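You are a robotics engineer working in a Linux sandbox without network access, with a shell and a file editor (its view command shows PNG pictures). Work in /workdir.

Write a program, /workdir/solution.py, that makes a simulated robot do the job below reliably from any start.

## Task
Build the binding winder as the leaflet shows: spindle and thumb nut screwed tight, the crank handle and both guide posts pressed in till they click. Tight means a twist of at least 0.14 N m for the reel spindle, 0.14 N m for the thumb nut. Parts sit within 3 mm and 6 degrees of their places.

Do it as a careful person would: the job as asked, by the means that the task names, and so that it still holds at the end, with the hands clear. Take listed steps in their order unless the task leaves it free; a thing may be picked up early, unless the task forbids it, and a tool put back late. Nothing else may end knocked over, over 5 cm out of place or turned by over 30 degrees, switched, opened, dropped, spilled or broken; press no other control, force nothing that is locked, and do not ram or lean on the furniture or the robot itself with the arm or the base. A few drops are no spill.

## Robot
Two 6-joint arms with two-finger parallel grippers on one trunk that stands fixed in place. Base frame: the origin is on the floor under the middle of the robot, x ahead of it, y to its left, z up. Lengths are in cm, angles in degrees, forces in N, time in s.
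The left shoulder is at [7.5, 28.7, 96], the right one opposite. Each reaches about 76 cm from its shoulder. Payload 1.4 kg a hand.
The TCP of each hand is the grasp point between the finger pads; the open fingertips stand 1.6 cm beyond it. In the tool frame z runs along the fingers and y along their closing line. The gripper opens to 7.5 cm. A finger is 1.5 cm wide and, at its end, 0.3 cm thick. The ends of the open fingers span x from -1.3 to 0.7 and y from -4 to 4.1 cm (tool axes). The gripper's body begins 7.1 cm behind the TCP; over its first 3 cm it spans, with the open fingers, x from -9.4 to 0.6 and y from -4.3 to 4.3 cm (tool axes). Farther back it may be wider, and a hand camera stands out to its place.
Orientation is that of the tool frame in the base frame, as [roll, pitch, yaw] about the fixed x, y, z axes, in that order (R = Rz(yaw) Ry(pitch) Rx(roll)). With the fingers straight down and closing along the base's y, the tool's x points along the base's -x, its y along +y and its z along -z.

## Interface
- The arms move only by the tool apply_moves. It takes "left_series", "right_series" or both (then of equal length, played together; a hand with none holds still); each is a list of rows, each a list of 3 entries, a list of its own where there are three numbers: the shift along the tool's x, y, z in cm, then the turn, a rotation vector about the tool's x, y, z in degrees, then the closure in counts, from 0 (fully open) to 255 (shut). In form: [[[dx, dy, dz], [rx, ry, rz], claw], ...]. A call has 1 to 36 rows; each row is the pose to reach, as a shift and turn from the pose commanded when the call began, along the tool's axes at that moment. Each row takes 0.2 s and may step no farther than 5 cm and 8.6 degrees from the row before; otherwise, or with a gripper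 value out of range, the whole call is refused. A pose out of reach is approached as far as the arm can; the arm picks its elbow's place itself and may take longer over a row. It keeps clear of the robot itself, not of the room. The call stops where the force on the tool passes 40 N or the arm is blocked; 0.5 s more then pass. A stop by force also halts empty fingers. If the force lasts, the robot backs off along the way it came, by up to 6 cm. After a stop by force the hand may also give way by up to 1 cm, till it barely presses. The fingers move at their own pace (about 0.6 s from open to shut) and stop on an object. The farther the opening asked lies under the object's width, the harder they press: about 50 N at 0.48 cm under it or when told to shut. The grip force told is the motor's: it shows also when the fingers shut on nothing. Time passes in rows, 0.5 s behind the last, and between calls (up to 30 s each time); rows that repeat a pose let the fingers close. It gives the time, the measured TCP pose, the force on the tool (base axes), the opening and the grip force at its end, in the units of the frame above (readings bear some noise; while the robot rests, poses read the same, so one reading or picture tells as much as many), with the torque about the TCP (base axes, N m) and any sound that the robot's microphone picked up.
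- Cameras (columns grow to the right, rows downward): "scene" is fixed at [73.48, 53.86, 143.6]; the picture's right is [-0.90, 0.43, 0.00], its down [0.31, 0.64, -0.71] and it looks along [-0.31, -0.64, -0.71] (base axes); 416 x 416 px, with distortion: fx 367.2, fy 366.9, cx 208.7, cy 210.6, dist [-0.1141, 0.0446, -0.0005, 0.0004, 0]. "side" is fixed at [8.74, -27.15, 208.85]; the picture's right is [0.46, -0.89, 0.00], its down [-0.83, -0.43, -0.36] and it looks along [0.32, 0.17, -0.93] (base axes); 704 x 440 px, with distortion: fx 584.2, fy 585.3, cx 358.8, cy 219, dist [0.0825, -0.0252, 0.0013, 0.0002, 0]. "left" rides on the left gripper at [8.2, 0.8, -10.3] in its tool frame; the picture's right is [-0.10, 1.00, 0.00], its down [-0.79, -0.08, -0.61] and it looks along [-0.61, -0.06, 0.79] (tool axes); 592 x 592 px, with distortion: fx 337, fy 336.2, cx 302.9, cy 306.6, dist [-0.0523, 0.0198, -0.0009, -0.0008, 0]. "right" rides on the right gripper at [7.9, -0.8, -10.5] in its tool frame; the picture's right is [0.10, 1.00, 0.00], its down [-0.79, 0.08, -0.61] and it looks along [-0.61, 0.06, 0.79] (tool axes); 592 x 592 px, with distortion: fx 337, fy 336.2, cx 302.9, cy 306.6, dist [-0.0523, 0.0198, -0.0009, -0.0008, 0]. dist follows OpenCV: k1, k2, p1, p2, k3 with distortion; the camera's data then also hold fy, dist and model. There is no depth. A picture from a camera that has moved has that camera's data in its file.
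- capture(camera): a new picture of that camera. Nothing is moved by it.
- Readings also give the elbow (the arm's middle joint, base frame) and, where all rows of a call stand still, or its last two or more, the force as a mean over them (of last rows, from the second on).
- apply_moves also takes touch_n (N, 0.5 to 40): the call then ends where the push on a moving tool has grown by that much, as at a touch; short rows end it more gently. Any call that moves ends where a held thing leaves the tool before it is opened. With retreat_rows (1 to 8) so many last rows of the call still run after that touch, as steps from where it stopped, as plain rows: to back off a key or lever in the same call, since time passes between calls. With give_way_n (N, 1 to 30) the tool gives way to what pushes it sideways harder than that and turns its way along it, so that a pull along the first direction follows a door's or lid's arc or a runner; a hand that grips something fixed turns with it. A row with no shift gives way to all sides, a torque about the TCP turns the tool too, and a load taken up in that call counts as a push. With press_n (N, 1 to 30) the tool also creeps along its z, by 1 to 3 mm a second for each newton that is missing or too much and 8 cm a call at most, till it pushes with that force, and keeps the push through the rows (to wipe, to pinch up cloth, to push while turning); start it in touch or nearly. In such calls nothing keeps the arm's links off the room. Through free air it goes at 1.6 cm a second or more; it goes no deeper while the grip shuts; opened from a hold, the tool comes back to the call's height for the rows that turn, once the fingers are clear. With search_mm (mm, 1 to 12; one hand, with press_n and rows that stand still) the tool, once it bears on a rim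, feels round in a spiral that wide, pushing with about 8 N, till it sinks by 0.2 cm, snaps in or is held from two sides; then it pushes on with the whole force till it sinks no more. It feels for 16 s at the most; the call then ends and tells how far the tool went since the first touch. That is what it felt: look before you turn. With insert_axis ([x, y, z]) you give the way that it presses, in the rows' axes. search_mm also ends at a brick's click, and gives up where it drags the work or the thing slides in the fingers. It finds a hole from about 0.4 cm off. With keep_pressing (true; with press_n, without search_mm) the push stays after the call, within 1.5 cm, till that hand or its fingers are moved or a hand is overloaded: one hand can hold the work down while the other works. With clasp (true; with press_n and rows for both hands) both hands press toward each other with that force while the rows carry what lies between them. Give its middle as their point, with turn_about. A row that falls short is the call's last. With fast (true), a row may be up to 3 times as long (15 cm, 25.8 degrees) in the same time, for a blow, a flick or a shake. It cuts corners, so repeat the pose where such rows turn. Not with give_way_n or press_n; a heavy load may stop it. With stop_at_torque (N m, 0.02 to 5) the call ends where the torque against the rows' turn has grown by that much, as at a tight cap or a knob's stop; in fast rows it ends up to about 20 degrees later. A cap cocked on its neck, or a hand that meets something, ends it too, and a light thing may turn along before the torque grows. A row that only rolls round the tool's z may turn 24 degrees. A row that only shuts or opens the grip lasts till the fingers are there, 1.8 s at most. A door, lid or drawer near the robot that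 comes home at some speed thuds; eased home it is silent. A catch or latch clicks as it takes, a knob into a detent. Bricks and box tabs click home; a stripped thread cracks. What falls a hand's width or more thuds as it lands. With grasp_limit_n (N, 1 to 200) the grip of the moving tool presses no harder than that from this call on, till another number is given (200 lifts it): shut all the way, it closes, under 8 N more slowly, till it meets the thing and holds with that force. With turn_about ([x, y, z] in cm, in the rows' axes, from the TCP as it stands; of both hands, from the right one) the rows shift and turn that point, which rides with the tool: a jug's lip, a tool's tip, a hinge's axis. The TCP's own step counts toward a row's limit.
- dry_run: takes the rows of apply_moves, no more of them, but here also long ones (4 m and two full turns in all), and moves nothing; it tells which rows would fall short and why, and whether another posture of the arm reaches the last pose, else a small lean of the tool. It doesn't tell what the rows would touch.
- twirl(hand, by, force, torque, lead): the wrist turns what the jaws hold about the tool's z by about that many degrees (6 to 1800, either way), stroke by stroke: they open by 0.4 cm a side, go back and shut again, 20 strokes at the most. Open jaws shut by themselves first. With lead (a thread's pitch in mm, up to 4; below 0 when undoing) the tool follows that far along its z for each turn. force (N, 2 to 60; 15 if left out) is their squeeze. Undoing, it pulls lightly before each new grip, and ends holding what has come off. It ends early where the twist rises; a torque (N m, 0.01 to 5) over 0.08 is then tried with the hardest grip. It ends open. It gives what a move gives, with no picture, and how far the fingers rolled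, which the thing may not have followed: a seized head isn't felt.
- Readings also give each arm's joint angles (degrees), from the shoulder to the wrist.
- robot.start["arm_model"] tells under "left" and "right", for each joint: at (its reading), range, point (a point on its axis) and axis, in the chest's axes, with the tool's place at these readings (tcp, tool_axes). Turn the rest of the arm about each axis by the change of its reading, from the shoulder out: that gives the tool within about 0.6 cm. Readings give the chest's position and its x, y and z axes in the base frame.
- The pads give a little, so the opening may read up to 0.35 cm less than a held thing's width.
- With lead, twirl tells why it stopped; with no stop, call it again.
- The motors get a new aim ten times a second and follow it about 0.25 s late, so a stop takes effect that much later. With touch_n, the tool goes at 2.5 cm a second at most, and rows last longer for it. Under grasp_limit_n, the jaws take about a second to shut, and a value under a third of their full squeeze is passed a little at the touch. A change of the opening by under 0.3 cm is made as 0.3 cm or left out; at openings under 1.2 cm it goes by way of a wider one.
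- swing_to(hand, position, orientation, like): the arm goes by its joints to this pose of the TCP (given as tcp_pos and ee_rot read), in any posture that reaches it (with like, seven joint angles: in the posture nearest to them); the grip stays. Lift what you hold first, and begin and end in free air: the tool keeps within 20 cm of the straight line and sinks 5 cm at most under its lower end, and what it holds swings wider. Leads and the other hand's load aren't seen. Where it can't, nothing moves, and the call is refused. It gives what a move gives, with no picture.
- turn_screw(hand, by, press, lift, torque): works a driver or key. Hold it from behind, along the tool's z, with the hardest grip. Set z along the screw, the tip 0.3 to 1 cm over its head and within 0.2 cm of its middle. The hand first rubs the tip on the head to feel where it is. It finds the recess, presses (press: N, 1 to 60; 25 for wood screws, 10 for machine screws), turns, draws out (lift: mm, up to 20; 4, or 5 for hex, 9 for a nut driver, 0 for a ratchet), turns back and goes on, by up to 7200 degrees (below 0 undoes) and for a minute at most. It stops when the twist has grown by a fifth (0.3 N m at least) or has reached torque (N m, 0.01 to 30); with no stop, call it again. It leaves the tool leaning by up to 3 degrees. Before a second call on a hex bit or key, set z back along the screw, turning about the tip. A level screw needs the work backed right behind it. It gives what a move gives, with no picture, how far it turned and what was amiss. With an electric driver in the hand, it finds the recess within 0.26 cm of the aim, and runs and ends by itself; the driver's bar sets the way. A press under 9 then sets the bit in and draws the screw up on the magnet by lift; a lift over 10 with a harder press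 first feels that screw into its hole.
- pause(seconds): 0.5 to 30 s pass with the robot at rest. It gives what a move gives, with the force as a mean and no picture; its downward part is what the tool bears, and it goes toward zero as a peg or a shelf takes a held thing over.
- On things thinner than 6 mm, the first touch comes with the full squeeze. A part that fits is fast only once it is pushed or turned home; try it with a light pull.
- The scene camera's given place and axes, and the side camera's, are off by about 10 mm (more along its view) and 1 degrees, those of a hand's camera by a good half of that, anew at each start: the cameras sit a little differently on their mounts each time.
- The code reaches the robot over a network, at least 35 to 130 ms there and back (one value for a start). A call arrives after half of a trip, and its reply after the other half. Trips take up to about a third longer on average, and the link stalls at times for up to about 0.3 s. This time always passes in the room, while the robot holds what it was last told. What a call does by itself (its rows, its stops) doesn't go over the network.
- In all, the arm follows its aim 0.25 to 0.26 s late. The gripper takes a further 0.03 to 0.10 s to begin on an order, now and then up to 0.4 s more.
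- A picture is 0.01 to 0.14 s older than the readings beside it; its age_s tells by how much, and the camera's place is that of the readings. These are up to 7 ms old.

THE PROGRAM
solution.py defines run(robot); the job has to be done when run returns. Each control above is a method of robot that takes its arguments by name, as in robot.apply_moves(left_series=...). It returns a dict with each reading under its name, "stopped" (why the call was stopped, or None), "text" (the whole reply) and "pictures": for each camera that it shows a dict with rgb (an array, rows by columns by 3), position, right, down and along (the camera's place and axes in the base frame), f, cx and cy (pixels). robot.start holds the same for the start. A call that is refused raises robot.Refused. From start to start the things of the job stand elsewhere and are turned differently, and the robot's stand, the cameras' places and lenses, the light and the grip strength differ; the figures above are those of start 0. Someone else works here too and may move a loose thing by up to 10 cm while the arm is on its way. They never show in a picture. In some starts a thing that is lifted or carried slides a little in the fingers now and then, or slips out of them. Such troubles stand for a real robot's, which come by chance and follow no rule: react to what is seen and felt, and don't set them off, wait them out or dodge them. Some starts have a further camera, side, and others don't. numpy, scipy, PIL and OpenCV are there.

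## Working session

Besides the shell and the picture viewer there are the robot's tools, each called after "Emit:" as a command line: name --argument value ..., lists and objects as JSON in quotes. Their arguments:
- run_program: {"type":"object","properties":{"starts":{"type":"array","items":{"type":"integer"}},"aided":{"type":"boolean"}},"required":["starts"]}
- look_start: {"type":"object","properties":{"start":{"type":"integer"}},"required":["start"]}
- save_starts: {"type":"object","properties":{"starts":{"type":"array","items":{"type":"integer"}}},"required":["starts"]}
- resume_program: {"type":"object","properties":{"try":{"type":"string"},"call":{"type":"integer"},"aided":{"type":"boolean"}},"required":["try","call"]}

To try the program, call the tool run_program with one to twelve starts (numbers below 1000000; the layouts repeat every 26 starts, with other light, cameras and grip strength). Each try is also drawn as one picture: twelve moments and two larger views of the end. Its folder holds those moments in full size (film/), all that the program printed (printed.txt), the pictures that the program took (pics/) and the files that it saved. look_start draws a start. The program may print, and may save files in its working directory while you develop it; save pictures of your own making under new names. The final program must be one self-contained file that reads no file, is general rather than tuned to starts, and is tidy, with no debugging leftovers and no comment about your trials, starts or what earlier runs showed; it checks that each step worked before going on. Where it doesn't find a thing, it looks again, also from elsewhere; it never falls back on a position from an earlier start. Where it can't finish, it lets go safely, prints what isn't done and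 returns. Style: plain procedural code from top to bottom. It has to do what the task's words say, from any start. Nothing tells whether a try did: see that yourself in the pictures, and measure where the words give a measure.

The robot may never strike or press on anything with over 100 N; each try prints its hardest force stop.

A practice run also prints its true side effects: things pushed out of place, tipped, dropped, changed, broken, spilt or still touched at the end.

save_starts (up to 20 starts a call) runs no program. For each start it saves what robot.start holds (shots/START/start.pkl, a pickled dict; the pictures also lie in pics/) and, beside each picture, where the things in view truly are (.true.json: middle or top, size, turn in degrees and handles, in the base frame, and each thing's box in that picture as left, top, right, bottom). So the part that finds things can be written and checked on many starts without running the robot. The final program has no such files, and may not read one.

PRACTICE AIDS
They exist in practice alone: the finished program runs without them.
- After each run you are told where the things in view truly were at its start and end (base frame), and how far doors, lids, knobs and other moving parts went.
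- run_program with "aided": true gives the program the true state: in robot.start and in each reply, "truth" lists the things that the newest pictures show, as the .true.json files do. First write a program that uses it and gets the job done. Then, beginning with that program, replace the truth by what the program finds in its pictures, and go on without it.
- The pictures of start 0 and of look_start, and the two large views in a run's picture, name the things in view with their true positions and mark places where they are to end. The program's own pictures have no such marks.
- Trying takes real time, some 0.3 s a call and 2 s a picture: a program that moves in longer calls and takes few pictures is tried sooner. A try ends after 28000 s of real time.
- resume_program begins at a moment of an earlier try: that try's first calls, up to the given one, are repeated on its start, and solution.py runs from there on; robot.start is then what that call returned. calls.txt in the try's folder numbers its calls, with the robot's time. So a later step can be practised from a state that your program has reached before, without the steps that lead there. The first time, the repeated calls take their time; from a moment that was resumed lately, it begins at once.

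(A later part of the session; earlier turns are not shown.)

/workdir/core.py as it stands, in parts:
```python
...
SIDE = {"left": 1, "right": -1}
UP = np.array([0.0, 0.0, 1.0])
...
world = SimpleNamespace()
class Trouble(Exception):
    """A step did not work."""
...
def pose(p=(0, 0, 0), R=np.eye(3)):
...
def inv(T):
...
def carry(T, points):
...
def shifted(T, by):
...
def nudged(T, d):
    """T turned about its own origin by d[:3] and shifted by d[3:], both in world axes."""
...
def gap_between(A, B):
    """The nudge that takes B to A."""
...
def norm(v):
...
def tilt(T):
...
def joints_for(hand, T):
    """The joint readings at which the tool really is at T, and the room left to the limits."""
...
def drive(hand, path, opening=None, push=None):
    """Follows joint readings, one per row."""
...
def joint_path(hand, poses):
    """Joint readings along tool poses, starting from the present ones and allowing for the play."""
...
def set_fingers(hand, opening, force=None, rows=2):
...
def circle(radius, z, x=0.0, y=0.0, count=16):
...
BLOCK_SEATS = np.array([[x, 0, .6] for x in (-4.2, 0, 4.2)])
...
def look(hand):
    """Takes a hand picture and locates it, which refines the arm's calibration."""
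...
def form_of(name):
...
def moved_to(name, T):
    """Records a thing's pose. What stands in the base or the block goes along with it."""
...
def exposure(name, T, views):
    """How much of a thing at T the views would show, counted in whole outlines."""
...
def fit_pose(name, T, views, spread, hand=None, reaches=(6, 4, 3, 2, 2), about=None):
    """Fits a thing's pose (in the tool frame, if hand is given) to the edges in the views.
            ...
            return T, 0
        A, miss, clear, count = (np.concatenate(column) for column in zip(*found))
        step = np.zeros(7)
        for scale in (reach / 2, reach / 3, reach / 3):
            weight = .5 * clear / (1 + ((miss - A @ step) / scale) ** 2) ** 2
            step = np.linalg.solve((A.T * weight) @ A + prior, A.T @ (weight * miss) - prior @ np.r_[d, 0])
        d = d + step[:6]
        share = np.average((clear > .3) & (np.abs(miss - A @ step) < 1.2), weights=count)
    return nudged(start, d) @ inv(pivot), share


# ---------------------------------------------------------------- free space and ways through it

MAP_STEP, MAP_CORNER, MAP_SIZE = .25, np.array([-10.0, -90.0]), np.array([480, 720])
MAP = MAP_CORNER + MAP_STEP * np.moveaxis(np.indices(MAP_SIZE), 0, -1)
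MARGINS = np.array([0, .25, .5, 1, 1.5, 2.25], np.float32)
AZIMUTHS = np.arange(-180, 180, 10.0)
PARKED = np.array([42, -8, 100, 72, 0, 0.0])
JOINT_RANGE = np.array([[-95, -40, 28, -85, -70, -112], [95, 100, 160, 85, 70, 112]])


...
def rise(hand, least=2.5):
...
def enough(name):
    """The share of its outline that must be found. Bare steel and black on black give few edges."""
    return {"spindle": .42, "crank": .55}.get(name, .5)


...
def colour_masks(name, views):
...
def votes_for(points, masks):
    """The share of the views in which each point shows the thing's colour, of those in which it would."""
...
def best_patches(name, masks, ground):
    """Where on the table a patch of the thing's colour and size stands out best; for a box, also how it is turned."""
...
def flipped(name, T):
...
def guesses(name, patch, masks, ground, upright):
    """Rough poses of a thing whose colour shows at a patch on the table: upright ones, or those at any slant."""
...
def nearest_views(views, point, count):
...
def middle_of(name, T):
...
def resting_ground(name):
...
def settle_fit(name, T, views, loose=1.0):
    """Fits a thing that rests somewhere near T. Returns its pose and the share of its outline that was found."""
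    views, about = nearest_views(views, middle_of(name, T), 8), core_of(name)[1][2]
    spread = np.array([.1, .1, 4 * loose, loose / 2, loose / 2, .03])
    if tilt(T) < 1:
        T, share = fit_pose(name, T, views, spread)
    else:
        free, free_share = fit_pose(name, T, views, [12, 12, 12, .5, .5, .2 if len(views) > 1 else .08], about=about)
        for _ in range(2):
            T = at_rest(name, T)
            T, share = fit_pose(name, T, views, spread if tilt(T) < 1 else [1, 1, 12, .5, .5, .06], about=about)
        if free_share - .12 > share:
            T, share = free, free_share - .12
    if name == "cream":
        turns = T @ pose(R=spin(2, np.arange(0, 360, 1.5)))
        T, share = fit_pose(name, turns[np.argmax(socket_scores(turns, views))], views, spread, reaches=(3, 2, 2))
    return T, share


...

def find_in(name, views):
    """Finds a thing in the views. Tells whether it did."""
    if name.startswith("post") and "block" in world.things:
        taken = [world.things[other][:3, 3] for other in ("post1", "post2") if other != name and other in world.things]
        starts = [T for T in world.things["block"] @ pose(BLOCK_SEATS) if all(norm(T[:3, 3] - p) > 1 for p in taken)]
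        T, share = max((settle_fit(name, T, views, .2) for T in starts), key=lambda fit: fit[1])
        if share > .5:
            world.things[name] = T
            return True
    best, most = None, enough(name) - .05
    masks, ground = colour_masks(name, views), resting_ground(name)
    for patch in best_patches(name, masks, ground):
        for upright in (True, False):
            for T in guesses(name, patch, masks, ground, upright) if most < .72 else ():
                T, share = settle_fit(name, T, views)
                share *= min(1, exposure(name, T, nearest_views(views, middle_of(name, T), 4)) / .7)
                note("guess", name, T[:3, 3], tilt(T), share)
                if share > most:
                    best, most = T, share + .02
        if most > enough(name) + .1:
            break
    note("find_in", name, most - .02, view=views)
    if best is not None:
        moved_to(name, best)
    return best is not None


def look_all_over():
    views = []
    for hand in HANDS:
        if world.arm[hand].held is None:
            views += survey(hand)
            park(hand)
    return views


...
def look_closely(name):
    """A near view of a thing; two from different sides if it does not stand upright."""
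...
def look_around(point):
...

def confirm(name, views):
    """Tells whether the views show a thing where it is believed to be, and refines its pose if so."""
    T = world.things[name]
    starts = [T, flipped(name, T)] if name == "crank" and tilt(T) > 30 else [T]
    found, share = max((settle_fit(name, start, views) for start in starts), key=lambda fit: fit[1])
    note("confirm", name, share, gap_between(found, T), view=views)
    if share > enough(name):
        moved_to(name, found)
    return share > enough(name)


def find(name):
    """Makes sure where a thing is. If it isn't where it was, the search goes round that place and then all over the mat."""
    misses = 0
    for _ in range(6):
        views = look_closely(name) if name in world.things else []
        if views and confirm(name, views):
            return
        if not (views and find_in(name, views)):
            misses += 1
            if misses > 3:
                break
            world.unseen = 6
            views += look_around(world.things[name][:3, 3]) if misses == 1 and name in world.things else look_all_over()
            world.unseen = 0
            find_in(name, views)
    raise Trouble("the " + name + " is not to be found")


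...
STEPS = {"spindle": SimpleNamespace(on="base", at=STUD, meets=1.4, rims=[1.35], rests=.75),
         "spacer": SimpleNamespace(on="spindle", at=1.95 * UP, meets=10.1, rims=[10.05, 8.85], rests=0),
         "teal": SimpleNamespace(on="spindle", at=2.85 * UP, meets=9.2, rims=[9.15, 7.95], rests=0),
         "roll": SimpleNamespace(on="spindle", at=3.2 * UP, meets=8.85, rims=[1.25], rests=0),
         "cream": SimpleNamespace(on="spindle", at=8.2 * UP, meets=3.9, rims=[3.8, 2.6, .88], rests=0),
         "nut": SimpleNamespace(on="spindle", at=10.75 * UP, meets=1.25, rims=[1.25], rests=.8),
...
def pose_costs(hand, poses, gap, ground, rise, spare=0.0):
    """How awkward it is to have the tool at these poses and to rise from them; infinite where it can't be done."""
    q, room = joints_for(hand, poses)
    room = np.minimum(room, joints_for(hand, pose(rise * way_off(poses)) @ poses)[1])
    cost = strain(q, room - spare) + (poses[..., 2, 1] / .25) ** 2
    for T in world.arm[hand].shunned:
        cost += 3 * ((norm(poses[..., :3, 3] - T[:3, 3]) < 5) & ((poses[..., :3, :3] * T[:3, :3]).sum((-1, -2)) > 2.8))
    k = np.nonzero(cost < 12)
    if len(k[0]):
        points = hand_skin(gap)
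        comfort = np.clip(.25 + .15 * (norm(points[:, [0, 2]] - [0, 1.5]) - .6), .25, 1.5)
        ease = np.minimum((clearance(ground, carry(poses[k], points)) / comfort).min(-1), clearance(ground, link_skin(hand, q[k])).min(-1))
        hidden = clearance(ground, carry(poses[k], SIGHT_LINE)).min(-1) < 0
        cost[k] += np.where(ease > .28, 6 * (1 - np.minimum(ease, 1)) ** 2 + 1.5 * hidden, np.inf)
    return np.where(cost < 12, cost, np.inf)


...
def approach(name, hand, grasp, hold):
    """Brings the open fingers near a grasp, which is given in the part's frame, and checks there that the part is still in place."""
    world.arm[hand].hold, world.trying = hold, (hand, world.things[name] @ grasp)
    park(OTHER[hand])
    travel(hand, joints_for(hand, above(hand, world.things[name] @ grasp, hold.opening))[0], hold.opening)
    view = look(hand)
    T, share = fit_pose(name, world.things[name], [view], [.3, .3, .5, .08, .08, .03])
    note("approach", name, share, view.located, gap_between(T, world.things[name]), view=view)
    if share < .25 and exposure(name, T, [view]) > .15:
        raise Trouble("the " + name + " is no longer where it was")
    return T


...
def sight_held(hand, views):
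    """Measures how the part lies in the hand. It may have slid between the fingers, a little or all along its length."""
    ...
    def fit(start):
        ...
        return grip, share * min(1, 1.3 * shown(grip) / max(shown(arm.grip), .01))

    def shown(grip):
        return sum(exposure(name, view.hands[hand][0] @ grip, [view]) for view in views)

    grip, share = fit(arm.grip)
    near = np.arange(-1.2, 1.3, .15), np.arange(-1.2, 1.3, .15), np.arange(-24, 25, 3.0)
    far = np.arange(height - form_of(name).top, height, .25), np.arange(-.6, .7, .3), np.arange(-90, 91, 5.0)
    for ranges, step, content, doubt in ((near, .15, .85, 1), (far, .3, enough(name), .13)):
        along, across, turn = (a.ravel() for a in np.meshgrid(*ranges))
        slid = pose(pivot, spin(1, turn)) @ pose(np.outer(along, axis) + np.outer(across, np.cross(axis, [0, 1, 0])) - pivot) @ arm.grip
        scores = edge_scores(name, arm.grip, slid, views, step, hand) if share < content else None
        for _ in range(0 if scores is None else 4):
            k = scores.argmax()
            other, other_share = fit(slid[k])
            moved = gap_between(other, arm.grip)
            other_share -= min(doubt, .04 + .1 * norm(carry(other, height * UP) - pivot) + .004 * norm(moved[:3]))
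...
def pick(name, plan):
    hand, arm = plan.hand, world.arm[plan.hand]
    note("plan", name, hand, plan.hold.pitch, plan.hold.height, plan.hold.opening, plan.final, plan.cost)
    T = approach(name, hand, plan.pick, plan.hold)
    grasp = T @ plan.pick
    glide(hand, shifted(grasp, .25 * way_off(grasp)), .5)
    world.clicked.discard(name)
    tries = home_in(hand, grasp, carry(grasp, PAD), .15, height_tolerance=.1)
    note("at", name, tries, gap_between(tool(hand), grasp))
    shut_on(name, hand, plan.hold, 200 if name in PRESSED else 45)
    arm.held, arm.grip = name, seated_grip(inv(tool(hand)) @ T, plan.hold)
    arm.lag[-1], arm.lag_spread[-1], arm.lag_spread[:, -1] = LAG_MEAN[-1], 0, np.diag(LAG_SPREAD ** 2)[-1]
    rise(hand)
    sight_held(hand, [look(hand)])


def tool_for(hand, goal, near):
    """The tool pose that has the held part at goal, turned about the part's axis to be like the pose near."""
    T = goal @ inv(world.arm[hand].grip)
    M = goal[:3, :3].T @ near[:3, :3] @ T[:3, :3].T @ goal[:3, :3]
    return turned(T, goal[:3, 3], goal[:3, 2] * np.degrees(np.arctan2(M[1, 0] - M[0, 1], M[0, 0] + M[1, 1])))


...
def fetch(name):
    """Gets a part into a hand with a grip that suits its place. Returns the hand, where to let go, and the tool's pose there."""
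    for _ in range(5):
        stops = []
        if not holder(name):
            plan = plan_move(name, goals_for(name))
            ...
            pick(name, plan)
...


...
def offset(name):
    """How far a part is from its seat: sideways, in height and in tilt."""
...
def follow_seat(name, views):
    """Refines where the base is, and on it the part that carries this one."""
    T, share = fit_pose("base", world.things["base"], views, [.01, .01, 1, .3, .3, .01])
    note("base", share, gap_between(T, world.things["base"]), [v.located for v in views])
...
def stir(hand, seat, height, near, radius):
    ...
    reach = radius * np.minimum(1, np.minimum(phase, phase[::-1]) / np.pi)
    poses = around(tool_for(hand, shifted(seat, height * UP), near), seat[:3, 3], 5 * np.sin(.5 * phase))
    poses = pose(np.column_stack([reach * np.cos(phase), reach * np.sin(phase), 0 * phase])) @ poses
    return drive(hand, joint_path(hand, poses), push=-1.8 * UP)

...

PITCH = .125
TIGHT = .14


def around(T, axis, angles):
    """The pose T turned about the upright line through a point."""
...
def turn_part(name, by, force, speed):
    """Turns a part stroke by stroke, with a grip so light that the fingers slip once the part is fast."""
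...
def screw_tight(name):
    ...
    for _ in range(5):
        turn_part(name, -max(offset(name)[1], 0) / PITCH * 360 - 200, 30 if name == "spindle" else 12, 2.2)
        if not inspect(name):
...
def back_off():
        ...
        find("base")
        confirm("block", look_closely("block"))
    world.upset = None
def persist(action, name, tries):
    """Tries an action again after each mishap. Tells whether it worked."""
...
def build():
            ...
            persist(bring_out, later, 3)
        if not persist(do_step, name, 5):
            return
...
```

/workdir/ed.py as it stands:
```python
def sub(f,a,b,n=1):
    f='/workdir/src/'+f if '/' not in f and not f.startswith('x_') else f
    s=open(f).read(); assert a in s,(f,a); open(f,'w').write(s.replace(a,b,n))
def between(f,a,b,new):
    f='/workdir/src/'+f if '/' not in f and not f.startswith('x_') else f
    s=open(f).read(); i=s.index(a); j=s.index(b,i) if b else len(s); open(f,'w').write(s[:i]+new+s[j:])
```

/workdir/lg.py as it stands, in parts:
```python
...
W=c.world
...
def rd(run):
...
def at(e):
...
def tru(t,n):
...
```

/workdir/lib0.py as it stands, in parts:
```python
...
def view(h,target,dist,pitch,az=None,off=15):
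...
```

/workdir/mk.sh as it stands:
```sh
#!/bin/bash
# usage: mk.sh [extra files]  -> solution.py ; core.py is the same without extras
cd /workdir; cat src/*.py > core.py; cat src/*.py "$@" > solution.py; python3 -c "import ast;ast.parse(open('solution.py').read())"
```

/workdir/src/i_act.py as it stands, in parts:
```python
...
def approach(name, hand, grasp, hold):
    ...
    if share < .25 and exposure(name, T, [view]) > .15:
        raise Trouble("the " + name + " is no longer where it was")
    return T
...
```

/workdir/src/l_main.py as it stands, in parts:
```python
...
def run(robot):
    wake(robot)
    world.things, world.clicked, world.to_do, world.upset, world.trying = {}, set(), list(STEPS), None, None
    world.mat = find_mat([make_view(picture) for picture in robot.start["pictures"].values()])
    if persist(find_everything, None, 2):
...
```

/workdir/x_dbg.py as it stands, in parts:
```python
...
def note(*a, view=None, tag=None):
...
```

```bash
cd /workdir && cp -r src old/src_v4 && python3 - <<'E'
from ed import *
# a long box may be fitted to its sides and miss its ends
sub('src/e_fit.py','''    return nudged(start, d) @ inv(pivot), share
''','''    return nudged(start, d) @ inv(pivot), share


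def fit_nearby(name, T, views, spread, content):
    """Like fit_pose. A fit can cling to the wrong edges, so one whose share is under content is tried again from places around."""
    best = fit_pose(name, T, views, spread)
    for step in np.vstack([circle(.6, 0, count=6), circle(1.2, 0, count=10)]) if best[1] < content else ():
        other, share = fit_pose(name, shifted(T, step), views, spread)
        if share > best[1] + .05:
            best = other, share
    return best
''')
sub('src/j_fit_on.py','T, share = fit_pose("base", world.things["base"], views, [.01, .01, 1, .3, .3, .01])','T, share = fit_nearby("base", world.things["base"], views, [.01, .01, 1.5, .3, .3, .01], .8)')
sub('src/g_survey.py','''    if tilt(T) < 1:
        T, share = fit_pose(name, T, views, spread)
''','''    if tilt(T) < 1:
        T, share = fit_nearby(name, T, views, spread, .72 * (name in world.things and form_of(name).box is not None))
''')
sub('src/g_survey.py','{"spindle": .42, "crank": .55}','{"spindle": .36, "crank": .55}')
between('src/g_survey.py','def find_in(','def look_all_over','''def search(name, views):
    """The pose at which the views show a thing best, and its share; no pose if they don't show it."""
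    if name.startswith("post") and "block" in world.things:
        taken = [world.things[other][:3, 3] for other in ("post1", "post2") if other != name and other in world.things]
        starts = [T for T in world.things["block"] @ pose(BLOCK_SEATS) if all(norm(T[:3, 3] - p) > 1 for p in taken)]
        T, share = max((settle_fit(name, T, views, .2) for T in starts), key=lambda fit: fit[1])
        if share > .5:
            return T, share
    best, most = None, enough(name) - .05
    masks, ground = colour_masks(name, views), resting_ground(name)
    for patch in best_patches(name, masks, ground):
        for upright in (True, False):
            for T in guesses(name, patch, masks, ground, upright) if most < .72 else ():
                T, share = settle_fit(name, T, views)
                share *= min(1, exposure(name, T, nearest_views(views, middle_of(name, T), 4)) / .7)
                if name == "spindle":
                    share *= min(1, .4 + votes_for(carry(T, circle(1.2, .9)), masks).mean())
                note("guess", name, T[:3, 3], tilt(T), share)
                if share > most:
                    best, most = T, share + .02
        if most > max(enough(name) + .1, .52):
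            break
    note("find_in", name, most - .02, view=views)
    return best, most - .02


def find_in(name, views):
    """Finds a thing in the views. Tells whether it did."""
    T = search(name, views)[0]
    if T is not None:
        moved_to(name, T)
    return T is not None


''')
between('src/g_survey.py','def confirm(','    raise Trouble("the " + name + " is not to be found")','''def refind(name, views):
    """Finds a thing anew in near views of the place where it was. Returns how far from there it is, and its share."""
    T = world.things[name]
    starts = [T, flipped(name, T)] if name == "crank" and tilt(T) > 30 else [T]
    found, share = max((settle_fit(name, start, views) for start in starts), key=lambda fit: fit[1])
    note("confirm", name, share, gap_between(found, T), view=views)
    if share < .62:
        other, other_share = search(name, views)
        if other is not None and other_share > share + .02:
            found, share = other, other_share
    if share > enough(name) - .05:
        moved_to(name, found)
    return norm(middle_of(name, found) - middle_of(name, T)), share


def find(name):
    """Makes sure where a thing is. If it isn't where it was, the search goes round that place and then all over the mat."""
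    misses = 0
    for _ in range(7):
        views = look_closely(name) if name in world.things else []
        moved, share = refind(name, views) if views else (0, 0)
        if moved < 3 and share > enough(name) - .05 * (misses > 0):
            return
        if moved < 3 or share < enough(name) - .05:
            misses += 1
            if misses > 3:
                break
            world.unseen = 6
            views += look_around(world.things[name][:3, 3]) if misses == 1 and name in world.things else look_all_over()
            world.unseen = 0
            find_in(name, views)
''')
sub('src/l_main.py','''        confirm("block", look_closely("block"))''','''        views = look_closely("block")
        if views:
            refind("block", views)''')
sub('src/i_act.py','(far, .3, enough(name), .13)','(far, .3, max(enough(name), .45), .13)')
sub('src/i_act.py','''    T, share = fit_pose(name, world.things[name], [view], [.3, .3, .5, .08, .08, .03])
''','''    T, share = fit_pose(name, world.things[name], [view], [.3, .3, .5, .08, .08, .03])
    beside = fit_nearby(name, T, [view], [.3, .3, .5, .2, .2, .03], .4)[1]
''')
sub('src/i_act.py','note("approach", name, share, view.located,','note("approach", name, share, beside, view.located,')
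sub('src/i_act.py','if share < .25 and exposure','if (share < .25 or beside > share + .18) and exposure')
sub('src/i_act.py','''    rise(hand)
    sight_held(hand, [look(hand)])


def tool_for''','''    try:
        rise(hand)
    except Trouble:
        set_fingers(hand, plan.hold.opening, 200)
        arm.held = None
        raise
    sight_held(hand, [look(hand)])


def tool_for''')
between('src/j_fit_on.py','    poses = around(tool_for(hand, shifted(seat, height * UP), near), seat[:3, 3], 5 *','    return drive(hand, joint_path(hand, poses), push=-1.8','''    circling = pose(np.column_stack([reach * np.cos(phase), reach * np.sin(phase), 0 * phase]))
    for angle in (5, 2, 0):
        poses = circling @ around(tool_for(hand, shifted(seat, height * UP), near), seat[:3, 3], angle * np.sin(.5 * phase))
        if joints_for(hand, poses)[1].min() > 0:
            break
''')
sub('src/h_plan.py','''    for T in world.arm[hand].shunned:''','''    cost += 4 * ((poses[..., 0, 3] < 42) & (SIDE[hand] * poses[..., 1, 3] < -24))
    for T in world.arm[hand].shunned:''')
sub('src/k_screw.py','PITCH = .125\n','PITCH = .125\nTHREAD_TURNS = 6\n')
sub('src/k_screw.py','''        turn_part(name, -max(offset(name)[1], 0) / PITCH * 360 - 200, 30''','''        turn_part(name, -360 * np.clip(offset(name)[1] / PITCH, .15, THREAD_TURNS) - 55, 30''')
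sub('src/k_screw.py','    for _ in range(5):\n        turn_part','    for _ in range(6):\n        turn_part')
sub('src/l_main.py','persist(do_step, name, 5)','persist(do_step, name, 7)')
E
./mk.sh x_dbg.py; grep -n "confirm(" core.py; cat t12.py | head -40
```

```text
from lg import *
import time
def survey_test(run,verbose=False):
    L=rd(run); e=[e for e in L['log'] if e['text']=='survey'][0]; V=at(e); W.things={}; out=[]; ims=[]
    tr={n:next((tru(cl['reply'].get('truth'),n) for cl in L['calls'][:60] if tru(cl['reply'].get('truth'),n)),None) for n in ("base", "block", "post1", "post2", "teal", "cream", "roll", "spacer", "nut", "spindle", "crank")}
    t0=time.time()
    for n in tr:
        log=[]; c.note=lambda *a,**k:log.append(a)
        ok=c.find_in(n,V); g=[a for a in log if a[0]=='guess']
        if ok and tr[n]:
            if n=='base': off=np.r_[W.things[n][:2,3]-tr[n][0][:2],0]
            T=W.things[n]; m=c.middle_of(n,T)-off; err=min(c.norm((m-t[:3])[:2 if n=='base' else 3]) for t in tr[n]); 
            if n not in('base','block','post1','post2'): out.append('%s%.2f/%s'%(n[:3],err,'/'.join(('%.2f'%a[-1])[2:] for a in g))+('' if abs(c.tilt(T)-tr[n][0][4])<3 else ' TILT%d/%d'%(c.tilt(T),tr[n][0][4])))
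        else: out.append(n+'-MISSING '+'/'.join('%.2f'%a[-1] for a in g))
        if verbose==n: print(*g,sep='\n')
    print(run,' '.join(out),'%.0fs'%(time.time()-t0),flush=True)
if __name__=='__main__':
    for r in sys.argv[1:]: survey_test(r)
```

```bash
cd /workdir && cat > t28.py <<'E'
from lg import *
log=[]; c.note=lambda *a,**k:log.append(a)
def ent(run,call,word):
    L=rd(run); return [e for e in L['log'] if e['call']==call and e['text'].startswith(word)][0]
for run,call in (('028_14',48),('028_14',52),('028_5',65),('028_5',94),('027_0',48)):
    try: e=ent(run,call,'confirm spindle')
    except IndexError: continue
    V=at(e); print(run,c.refind('spindle',V),c.middle_of('spindle',W.things['spindle']),tru(e['truth'],'spindle'))
e=ent('028_18',203,'inspect'); V=at(e); c.follow_seat('spindle',V); print(log[-1],W.things['base'][:3,3],tru(e['truth'],'base'))
for run in sys.argv[1:]:
    L=rd(run); o=[]
    for e in L['log']:
        w=e['text'].split()
        if w[0]=='approach' and float(w[2])<.45:
            V=at(e); n=w[1]; T,s=c.fit_pose(n,W.things[n],V,[.3, .3, .5, .08, .08, .03]); b=c.fit_nearby(n,T,V,[.3,.3,.5,.2,.2,.03],.4)[1]
            o.append('%d %s %.2f>%.2f x%.2f'%(e['call'],n,s,b,c.exposure(n,T,V)))
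    print(run,o)
E
python3 t28.py 028_{3,4,5,6,8,9,12,13,15,18,19} 027_{0,1,2,7,10,11,16,17}
```

```text
028_14 (np.float64(0.12695982407124087), np.float64(0.3987223023367602)) [ 37.7  -15.01  75.43] [(37.8, -14.1, 75.5, -71.0, 98)]
028_14 (np.float64(0.05570119878492508), np.float64(0.39401599411710636)) [ 37.7  -15.04  75.48] [(37.8, -14.1, 75.5, -71.0, 98)]
028_5 (np.float64(1.0760065610166365), np.float64(0.6042904966864794)) [40.48 14.29 75.44] [(40.1, 12.8, 75.5, -57.0, 97)]
028_5 (np.float64(1.4537134821025304), np.float64(0.5417643120187478)) [40.46 14.11 75.38] [(40.1, 12.6, 75.5, -57.0, 98)]
027_0 (np.float64(0.16216736982633168), np.float64(0.5328892005610097)) [ 68.31 -13.25  75.45] [(68.9, -13.8, 75.5, 94.0, 98)]
('base', np.float64(0.8988909732950784), array([ 0.  ,  0.  , -0.03, -0.03, -0.68, -0.  ]), [np.True_, np.True_]) [61.55  5.29 74.38] [(61.2, 6.3, 76.3, -93.0, 0)]
028_3 []
028_4 []
028_5 ['68 spindle 0.26>0.25 x1.00', '101 spindle 0.44>0.43 x1.00', '515 crank 0.22>0.44 x0.38']
028_6 []
028_8 ['269 teal 0.06>0.12 x1.00']
028_9 ['52 spindle 0.43>0.46 x1.00', '78 spindle 0.43>0.43 x0.31', '618 nut 0.41>0.47 x1.00']
028_12 []
028_13 []
028_15 []
028_18 []
028_19 []
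027_0 []
027_1 ['71 spindle 0.43>0.45 x1.00', '359 nut 0.07>0.21 x1.00']
027_2 []
027_7 ['289 cream 0.09>0.09 x1.00']
027_10 ['70 spindle 0.41>0.39 x1.00']
027_11 []
027_16 ['78 spindle 0.42>0.42 x1.00']
027_17 ['182 spacer 0.00>0.00 x0.00', '194 spacer 0.00>0.00 x0.00', '206 spacer 0.00>0.00 x0.00']
```

```bash
cd /workdir && python3 - <<'E'
from ed import *
sub('src/i_act.py','''    beside = fit_nearby(name, T, [view], [.3, .3, .5, .2, .2, .03], .4)[1]
''','')
sub('src/i_act.py','note("approach", name, share, beside, view.located,','note("approach", name, share, view.located,')
sub('src/i_act.py','if (share < .25 or beside > share + .18) and exposure(name, T, [view]) > .15','if share < (.23 if world.doubted == name else .32) and exposure(name, T, [view]) > .15')
sub('src/i_act.py','''        raise Trouble("the " + name + " is no longer''','''        world.doubted = name
        raise Trouble("the " + name + " is no longer''')
sub('src/l_main.py','''    world.things, world.clicked, world.to_do, world.upset, world.trying = {}, set(), list(STEPS), None, None
''','''    world.things, world.clicked, world.to_do = {}, set(), list(STEPS)
    world.upset = world.trying = world.doubted = None
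''')
E
./mk.sh x_dbg.py
```

```text
(no output)
```

Emit:
run_program --starts '[0,14,18,20,21,22,23,24,25,29,31,43]' --aided true

```text
start 0: the program ran to its end; ended at 1799 s after 656 calls; force stops 0; side effects: none; picture: runs/029_start0/film.png
truly, at the start (base frame, cm): spacer ring middle [41.7, 9.8, 74.7], turned 157.0 degrees; teal reel flange middle [59.2, 19.8, 75.1], turned 157.0 degrees; pink binding roll middle [38.8, -3.5, 77.2], turned -11.0 degrees; cream reel flange middle [56.2, -33.5, 75.5], turned -90.0 degrees; reel spindle middle [68.9, -13.8, 75.5], turned 94.0 degrees; thumb nut middle [48.7, -21.5, 75.0], turned -66.0 degrees; crank handle middle [58.6, -24.5, 75.1], turned -58.0 degrees; guide post middle [43.2, -22.3, 80.3], turned -90.0 degrees; guide post middle [43.2, -26.5, 80.3], turned -90.0 degrees; post block middle [43.2, -26.5, 75.2], turned -90.0 degrees; blue class mat middle [53.2, -3.0, 74.1], turned -90.0 degrees; winder base middle [56.7, -3.0, 76.3], turned -90.0 degrees
truly, at the end (base frame, cm): spacer ring middle [58.4, -7.4, 79.5], turned 54.0 degrees; teal reel flange middle [58.5, -7.3, 80.7], turned 123.0 degrees; pink binding roll middle [58.5, -7.3, 83.2], turned -32.0 degrees; cream reel flange middle [58.4, -7.4, 86.5], turned -87.0 degrees; reel spindle middle [58.5, -7.4, 83.1], turned -139.0 degrees; thumb nut middle [58.5, -7.4, 88.6], turned -96.0 degrees; crank handle middle [58.7, -11.9, 88.5], turned -164.0 degrees; guide post middle [55.3, 7.0, 81.4], turned -65.0 degrees; guide post middle [60.5, 3.2, 81.4], turned -67.0 degrees; post block middle [43.4, -26.5, 75.2], turned -90.0 degrees
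62 spindle the spindle slipped out of the fingers
312 cream the cream is no longer where it was
The winder is built.

start 14: the program ran to its end; ended at 1211 s after 437 calls; force stops 0; side effects: none; picture: runs/029_start14/film.png
truly, at the start (base frame, cm): spacer ring middle [33.1, 10.2, 74.7], turned -15.0 degrees; teal reel flange middle [53.8, 16.0, 75.1], turned -156.0 degrees; pink binding roll middle [31.9, 18.1, 77.2], turned 148.0 degrees; cream reel flange middle [51.0, -42.1, 75.5], turned -26.0 degrees; reel spindle middle [37.8, -14.1, 75.5], turned -71.0 degrees; thumb nut middle [62.3, -15.8, 75.0], turned 76.0 degrees; crank handle middle [34.3, -23.4, 75.2], turned 26.0 degrees; guide post middle [38.2, -27.3, 80.3], turned -90.0 degrees; guide post middle [38.2, -31.5, 80.3], turned -90.0 degrees; post block middle [38.2, -31.5, 75.2], turned -90.0 degrees; blue class mat middle [48.2, -8.0, 74.1], turned -90.0 degrees; winder base middle [51.7, -8.0, 76.3], turned -90.0 degrees
truly, at the end (base frame, cm): spacer ring middle [51.8, -12.5, 79.5], turned -55.0 degrees; teal reel flange middle [51.8, -12.5, 80.7], turned -177.0 degrees; pink binding roll middle [51.7, -12.5, 83.2], turned 105.0 degrees; cream reel flange middle [51.7, -12.5, 86.5], turned -90.0 degrees; reel spindle middle [51.8, -12.5, 83.1], turned -108.0 degrees; thumb nut middle [47.5, -14.3, 87.3], turned -161.0 degrees; crank handle middle [34.3, -23.4, 75.2], turned 26.0 degrees; guide post middle [38.2, -27.3, 80.3], turned -90.0 degrees; guide post middle [38.2, -31.5, 80.3], turned -90.0 degrees; post block middle [38.2, -31.5, 75.2], turned -90.0 degrees
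351 nut the nut does not sit in its place
371 nut no grip reaches both the nut and its place
385 nut no grip reaches both the nut and its place
396 nut no grip reaches both the nut and its place
407 nut no grip reaches both the nut and its place
418 nut no grip reaches both the nut and its place
Not done: nut, crank, post1, post2 (no grip reaches both the nut and its place)

start 18: the program ran to its end; ended at 1701 s after 578 calls; force stops 0; side effects: none; picture: runs/029_start18/film.png
truly, at the start (base frame, cm): spacer ring middle [46.3, 10.7, 74.7], turned -41.0 degrees; teal reel flange middle [68.3, 34.8, 75.1], turned 107.0 degrees; pink binding roll middle [52.2, 33.9, 77.2], turned 104.0 degrees; cream reel flange middle [64.1, -24.2, 75.5], turned -16.0 degrees; reel spindle middle [45.2, 3.9, 75.5], turned -132.0 degrees; thumb nut middle [46.7, -1.8, 75.0], turned 161.0 degrees; crank handle middle [42.5, -11.8, 75.1], turned -42.0 degrees; guide post middle [48.2, -12.3, 80.3], turned -90.0 degrees; guide post middle [48.2, -16.5, 80.3], turned -90.0 degrees; post block middle [48.2, -16.5, 75.2], turned -90.0 degrees
truly, at the end (base frame, cm): spacer ring middle [61.2, 1.9, 79.5], turned -54.0 degrees; teal reel flange middle [61.2, 1.9, 80.7], turned 52.0 degrees; pink binding roll middle [61.2, 1.9, 83.2], turned 69.0 degrees; cream reel flange middle [61.2, 1.9, 86.5], turned -94.0 degrees; reel spindle middle [61.2, 1.8, 83.1], turned 156.0 degrees; thumb nut middle [61.2, 1.8, 88.6], turned 165.0 degrees; crank handle middle [60.9, -2.6, 88.5], turned -153.0 degrees; guide post middle [59.4, 16.4, 81.4], turned -63.0 degrees; guide post middle [64.2, 12.2, 81.4], turned -83.0 degrees
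The winder is built.

start 20: the program ran to its end; ended at 1675 s after 570 calls; force stops 0; side effects: none; picture: runs/029_start20/film.png
truly, at the start (base frame, cm): spacer ring middle [45.5, 20.7, 74.7], turned -93.0 degrees; teal reel flange middle [56.1, 21.5, 75.1], turned -90.0 degrees; pink binding roll middle [35.8, 2.8, 77.2], turned -19.0 degrees; cream reel flange middle [50.5, -37.8, 75.5], turned -161.0 degrees; reel spindle middle [62.0, -31.6, 75.5], turned 112.0 degrees; thumb nut middle [44.1, -22.5, 75.0], turned 123.0 degrees; crank handle middle [32.8, -7.1, 75.1], turned 58.0 degrees; guide post middle [38.2, -22.3, 80.3], turned -90.0 degrees; guide post middle [38.2, -26.5, 80.3], turned -90.0 degrees; post block middle [38.2, -26.5, 75.2], turned -90.0 degrees; blue class mat middle [48.2, -3.0, 74.1], turned -90.0 degrees; winder base middle [51.7, -3.0, 76.3], turned -90.0 degrees
truly, at the end (base frame, cm): spacer ring middle [51.7, -7.5, 79.5], turned -106.0 degrees; teal reel flange middle [51.7, -7.4, 80.7], turned -122.0 degrees; pink binding roll middle [51.7, -7.4, 83.2], turned -41.0 degrees; cream reel flange middle [51.7, -7.4, 86.5], turned -91.0 degrees; reel spindle middle [51.7, -7.5, 83.1], turned 109.0 degrees; thumb nut middle [51.7, -7.5, 88.6], turned -54.0 degrees; crank handle middle [51.6, -11.9, 88.5], turned -165.0 degrees; guide post middle [54.2, 3.0, 81.4], turned -70.0 degrees; guide post middle [49.2, 7.0, 81.4], turned -61.0 degrees; post block middle [38.4, -26.5, 75.2], turned -91.0 degrees
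The winder is built.

start 21: the program ran to its end; ended at 1608 s after 563 calls; force stops 0; side effects: none; picture: runs/029_start21/film.png
truly, at the start (base frame, cm): spacer ring middle [39.3, 26.3, 74.7], turned 16.0 degrees; teal reel flange middle [63.0, 27.8, 75.1], turned 178.0 degrees; pink binding roll middle [32.9, -2.9, 77.2], turned -64.0 degrees; cream reel flange middle [48.0, -37.9, 75.5], turned -4.0 degrees; reel spindle middle [35.4, -16.2, 75.5], turned 45.0 degrees; thumb nut middle [55.0, -19.8, 75.0], turned 51.0 degrees; crank handle middle [31.5, -35.1, 75.1], turned 106.0 degrees; guide post middle [38.2, -22.3, 80.3], turned -90.0 degrees; guide post middle [38.2, -26.5, 80.3], turned -90.0 degrees; post block middle [38.2, -26.5, 75.2], turned -90.0 degrees; blue class mat middle [48.2, -3.0, 74.1], turned -90.0 degrees; winder base middle [51.7, -3.0, 76.3], turned -90.0 degrees
truly, at the end (base frame, cm): spacer ring middle [51.7, -7.5, 79.5], turned 25.0 degrees; teal reel flange middle [51.7, -7.4, 80.7], turned 134.0 degrees; pink binding roll middle [51.7, -7.4, 83.2], turned -89.0 degrees; cream reel flange middle [51.6, -7.5, 86.5], turned -89.0 degrees; reel spindle middle [51.7, -7.5, 83.1], turned 72.0 degrees; thumb nut middle [51.7, -7.5, 88.6], turned 47.0 degrees; crank handle middle [51.7, -12.0, 88.5], turned -145.0 degrees; guide post middle [49.2, 7.0, 81.4], turned -59.0 degrees; guide post middle [54.2, 3.0, 81.4], turned -60.0 degrees; post block middle [38.4, -26.5, 75.2], turned -89.0 degrees
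The winder is built.

start 22: the program ran to its end; ended at 1801 s after 658 calls; force stops 0; side effects: none; picture: runs/029_start22/film.png
truly, at the start (base frame, cm): spacer ring middle [36.2, -10.4, 74.7], turned 131.0 degrees; teal reel flange middle [64.2, 19.5, 75.1], turned -90.0 degrees; pink binding roll middle [41.1, 9.1, 77.2], turned 15.0 degrees; cream reel flange middle [56.2, -33.5, 75.5], turned -90.0 degrees; reel spindle middle [43.0, -16.2, 75.5], turned -116.0 degrees; thumb nut middle [69.4, -27.3, 75.0], turned -25.0 degrees; crank handle middle [51.9, -24.0, 75.1], turned -101.0 degrees; guide post middle [43.2, -22.3, 80.3], turned -90.0 degrees; guide post middle [43.2, -26.5, 80.3], turned -90.0 degrees; post block middle [43.2, -26.5, 75.2], turned -90.0 degrees; blue class mat middle [53.2, -3.0, 74.1], turned -90.0 degrees; winder base middle [56.7, -3.0, 76.3], turned -90.0 degrees
truly, at the end (base frame, cm): spacer ring middle [57.3, -7.8, 79.5], turned 152.0 degrees; teal reel flange middle [57.4, -7.8, 80.7], turned -120.0 degrees; pink binding roll middle [57.4, -7.8, 83.2], turned -14.0 degrees; cream reel flange middle [57.4, -7.9, 86.5], turned -88.0 degrees; reel spindle middle [57.3, -7.8, 83.1], turned 108.0 degrees; thumb nut middle [57.3, -7.8, 88.6], turned -7.0 degrees; crank handle middle [57.5, -12.4, 88.5], turned -162.0 degrees; guide post middle [59.4, 2.8, 81.4], turned -57.0 degrees; guide post middle [54.3, 6.6, 81.4], turned -67.0 degrees; post block middle [43.1, -26.4, 75.2], turned -90.0 degrees
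68 spindle the right hand is held back
71 left the left hand is held back
73 right the right hand is held back
89 spindle the right hand is held back
The winder is built.

start 23: the program ran to its end; ended at 1554 s after 537 calls; force stops 0; side effects: none; picture: runs/029_start23/film.png
truly, at the start (base frame, cm): spacer ring middle [59.9, 24.6, 74.7], turned 160.0 degrees; teal reel flange middle [60.4, 35.8, 75.1], turned -82.0 degrees; pink binding roll middle [39.5, 6.3, 77.2], turned 166.0 degrees; cream reel flange middle [51.2, -23.5, 75.5], turned -90.0 degrees; reel spindle middle [40.8, -31.6, 75.3], turned 159.0 degrees; thumb nut middle [56.2, -9.8, 75.0], turned 124.0 degrees; crank handle middle [43.1, -10.0, 75.1], turned -132.0 degrees; guide post middle [38.2, -12.3, 80.3], turned -90.0 degrees; guide post middle [38.2, -16.5, 80.3], turned -90.0 degrees; post block middle [38.2, -16.5, 75.2], turned -90.0 degrees; blue class mat middle [48.2, 7.0, 74.1], turned -90.0 degrees; winder base middle [51.7, 7.0, 76.3], turned -90.0 degrees
truly, at the end (base frame, cm): spacer ring middle [51.6, 2.5, 79.5], turned 128.0 degrees; teal reel flange middle [51.6, 2.5, 80.7], turned -125.0 degrees; pink binding roll middle [51.6, 2.6, 83.2], turned 163.0 degrees; cream reel flange middle [51.6, 2.5, 86.5], turned -93.0 degrees; reel spindle middle [51.6, 2.5, 83.1], turned -158.0 degrees; thumb nut middle [51.6, 2.5, 88.6], turned 138.0 degrees; crank handle middle [51.3, -2.0, 88.5], turned -162.0 degrees; guide post middle [54.1, 13.0, 81.4], turned -50.0 degrees; guide post middle [49.1, 17.0, 81.4], turned -60.0 degrees; post block middle [38.2, -16.3, 75.2], turned -90.0 degrees
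The winder is built.

start 24: the program ran to its end; ended at 1769 s after 624 calls; force stops 0; side effects: none; picture: runs/029_start24/film.png
truly, at the start (base frame, cm): spacer ring middle [41.6, 27.1, 74.7], turned 90.0 degrees; teal reel flange middle [68.8, 38.5, 75.1], turned 45.0 degrees; pink binding roll middle [50.6, 36.7, 77.2], turned 47.0 degrees; cream reel flange middle [61.2, -23.5, 75.5], turned -90.0 degrees; reel spindle middle [44.1, 8.1, 75.5], turned 132.0 degrees; thumb nut middle [42.7, -1.6, 75.0], turned -2.0 degrees; crank handle middle [68.6, -8.3, 75.1], turned 85.0 degrees; guide post middle [48.2, -12.3, 80.3], turned -90.0 degrees; guide post middle [48.2, -16.5, 80.3], turned -90.0 degrees; post block middle [48.2, -16.5, 75.2], turned -90.0 degrees; blue class mat middle [58.2, 7.0, 74.1], turned -90.0 degrees; winder base middle [61.7, 7.0, 76.3], turned -90.0 degrees
truly, at the end (base frame, cm): spacer ring middle [60.0, 3.1, 79.5], turned 39.0 degrees; teal reel flange middle [59.9, 3.1, 80.7], turned -25.0 degrees; pink binding roll middle [59.9, 3.1, 83.2], turned 6.0 degrees; cream reel flange middle [59.9, 3.0, 86.5], turned -99.0 degrees; reel spindle middle [59.9, 3.1, 83.1], turned 124.0 degrees; thumb nut middle [59.9, 3.1, 88.6], turned 2.0 degrees; crank handle middle [59.2, -1.4, 88.5], turned 131.0 degrees; guide post middle [59.6, 17.8, 81.4], turned -58.0 degrees; guide post middle [64.0, 13.1, 81.4], turned -88.0 degrees
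283 cream the cream is no longer where it was
The winder is built.

start 25: the program ran to its end; ended at 1874 s after 643 calls; force stops 0; side effects: none; picture: runs/029_start25/film.png
truly, at the start (base frame, cm): spacer ring middle [53.0, 29.7, 74.7], turned -106.0 degrees; teal reel flange middle [64.2, 29.5, 75.1], turned -90.0 degrees; pink binding roll middle [44.7, 13.3, 77.2], turned 5.0 degrees; cream reel flange middle [54.3, -25.8, 75.5], turned 176.0 degrees; reel spindle middle [68.0, -16.3, 75.4], turned -45.0 degrees; thumb nut middle [42.8, 7.0, 75.0], turned -63.0 degrees; crank handle middle [42.6, -33.7, 74.9], turned -174.0 degrees; guide post middle [43.2, -12.3, 80.3], turned -90.0 degrees; guide post middle [43.2, -16.5, 80.3], turned -90.0 degrees; blue class mat middle [53.2, 7.0, 74.1], turned -90.0 degrees; winder base middle [56.7, 7.0, 76.3], turned -90.0 degrees; post block middle [43.2, -16.5, 75.2], turned -90.0 degrees
truly, at the end (base frame, cm): spacer ring middle [56.1, 2.4, 79.5], turned -119.0 degrees; teal reel flange middle [56.2, 2.4, 80.7], turned -132.0 degrees; pink binding roll middle [56.1, 2.4, 83.2], turned -14.0 degrees; cream reel flange middle [56.1, 2.4, 86.5], turned -96.0 degrees; reel spindle middle [56.1, 2.4, 83.1], turned -138.0 degrees; thumb nut middle [56.1, 2.4, 88.6], turned -64.0 degrees; crank handle middle [55.7, -2.1, 88.5], turned 29.0 degrees; guide post middle [54.2, 17.0, 81.4], turned -52.0 degrees; guide post middle [59.0, 12.8, 81.4], turned -31.0 degrees
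The winder is built.

start 29: the program ran to its end; ended at 1589 s after 540 calls; force stops 0; side effects: none; picture: runs/029_start29/film.png
truly, at the start (base frame, cm): spacer ring middle [35.5, 32.1, 74.7], turned 69.0 degrees; teal reel flange middle [56.4, 33.4, 75.1], turned -95.0 degrees; pink binding roll middle [44.4, 6.1, 77.2], turned 74.0 degrees; cream reel flange middle [56.2, -23.5, 75.5], turned -90.0 degrees; reel spindle middle [68.0, -5.4, 75.5], turned -21.0 degrees; thumb nut middle [37.8, -27.3, 75.0], turned -121.0 degrees; crank handle middle [33.3, -11.8, 74.8], turned -140.0 degrees; guide post middle [43.2, -12.3, 80.3], turned -90.0 degrees; guide post middle [43.2, -16.5, 80.3], turned -90.0 degrees; blue class mat middle [53.2, 7.0, 74.1], turned -90.0 degrees; winder base middle [56.7, 7.0, 76.3], turned -90.0 degrees; post block middle [43.2, -16.5, 75.2], turned -90.0 degrees
truly, at the end (base frame, cm): spacer ring middle [56.0, 2.2, 79.5], turned -26.0 degrees; teal reel flange middle [56.0, 2.3, 80.7], turned -138.0 degrees; pink binding roll middle [56.0, 2.3, 83.2], turned 80.0 degrees; cream reel flange middle [56.0, 2.3, 86.5], turned -95.0 degrees; reel spindle middle [56.0, 2.3, 83.1], turned 166.0 degrees; thumb nut middle [56.0, 2.3, 88.6], turned -105.0 degrees; crank handle middle [55.7, -2.2, 88.5], turned -153.0 degrees; guide post middle [58.9, 12.6, 81.4], turned -52.0 degrees; guide post middle [54.1, 16.9, 81.4], turned -52.0 degrees
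The winder is built.

start 31: the program ran to its end; ended at 1694 s after 582 calls; force stops 0; side effects: none; picture: runs/029_start31/film.png
truly, at the start (base frame, cm): spacer ring middle [29.3, 3.8, 74.7], turned 177.0 degrees; teal reel flange middle [52.9, 28.3, 75.1], turned -131.0 degrees; pink binding roll middle [32.2, 24.0, 77.2], turned -44.0 degrees; cream reel flange middle [44.0, -33.6, 75.5], turned 162.0 degrees; reel spindle middle [56.9, -26.0, 75.5], turned -58.0 degrees; thumb nut middle [25.0, -19.1, 75.0], turned -108.0 degrees; crank handle middle [58.2, -19.5, 75.1], turned -49.0 degrees; guide post middle [33.2, -22.3, 80.3], turned -90.0 degrees; guide post middle [33.2, -26.5, 80.3], turned -90.0 degrees; post block middle [33.2, -26.5, 75.2], turned -90.0 degrees; blue class mat middle [43.2, -3.0, 74.1], turned -90.0 degrees; winder base middle [46.7, -3.0, 76.3], turned -90.0 degrees
truly, at the end (base frame, cm): spacer ring middle [46.5, -7.5, 79.5], turned 142.0 degrees; teal reel flange middle [46.5, -7.4, 80.7], turned 167.0 degrees; pink binding roll middle [46.5, -7.4, 83.2], turned -74.0 degrees; cream reel flange middle [46.5, -7.5, 86.5], turned -89.0 degrees; reel spindle middle [46.5, -7.5, 83.1], turned -110.0 degrees; thumb nut middle [46.5, -7.5, 88.6], turned -30.0 degrees; crank handle middle [46.5, -12.0, 88.5], turned -133.0 degrees; guide post middle [49.1, 3.0, 81.4], turned -61.0 degrees; guide post middle [44.2, 7.0, 81.4], turned -61.0 degrees; post block middle [33.4, -26.5, 75.2], turned -90.0 degrees
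322 nut the nut slipped out of the fingers
The winder is built.

start 43: the program ran to its end; ended at 1634 s after 572 calls; force stops 0; side effects: none; picture: runs/029_start43/film.png
truly, at the start (base frame, cm): spacer ring middle [26.9, 11.7, 74.7], turned 108.0 degrees; teal reel flange middle [29.6, 31.4, 75.1], turned -154.0 degrees; pink binding roll middle [27.7, 3.5, 77.2], turned -92.0 degrees; cream reel flange middle [46.2, -23.5, 75.5], turned -90.0 degrees; reel spindle middle [30.5, -27.1, 75.5], turned 64.0 degrees; thumb nut middle [56.6, -23.7, 75.0], turned -25.0 degrees; crank handle middle [33.6, -8.7, 75.8], turned 71.0 degrees; guide post middle [33.2, -12.3, 80.3], turned -90.0 degrees; guide post middle [33.2, -16.5, 80.3], turned -90.0 degrees; post block middle [33.2, -16.5, 75.2], turned -90.0 degrees; blue class mat middle [43.2, 7.0, 74.1], turned -90.0 degrees; winder base middle [46.7, 7.0, 76.3], turned -90.0 degrees
truly, at the end (base frame, cm): spacer ring middle [46.3, 2.7, 79.5], turned -91.0 degrees; teal reel flange middle [46.3, 2.7, 80.7], turned 57.0 degrees; pink binding roll middle [46.3, 2.7, 83.2], turned -60.0 degrees; cream reel flange middle [46.3, 2.6, 86.5], turned -93.0 degrees; reel spindle middle [46.3, 2.7, 83.1], turned 168.0 degrees; thumb nut middle [46.3, 2.7, 88.6], turned -3.0 degrees; crank handle middle [46.0, -1.9, 88.5], turned -133.0 degrees; guide post middle [49.1, 13.1, 81.4], turned -51.0 degrees; guide post middle [44.2, 17.2, 81.4], turned -52.0 degrees; post block middle [33.2, -16.6, 75.2], turned -90.0 degrees
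267 cream the cream is no longer where it was
The winder is built.
```

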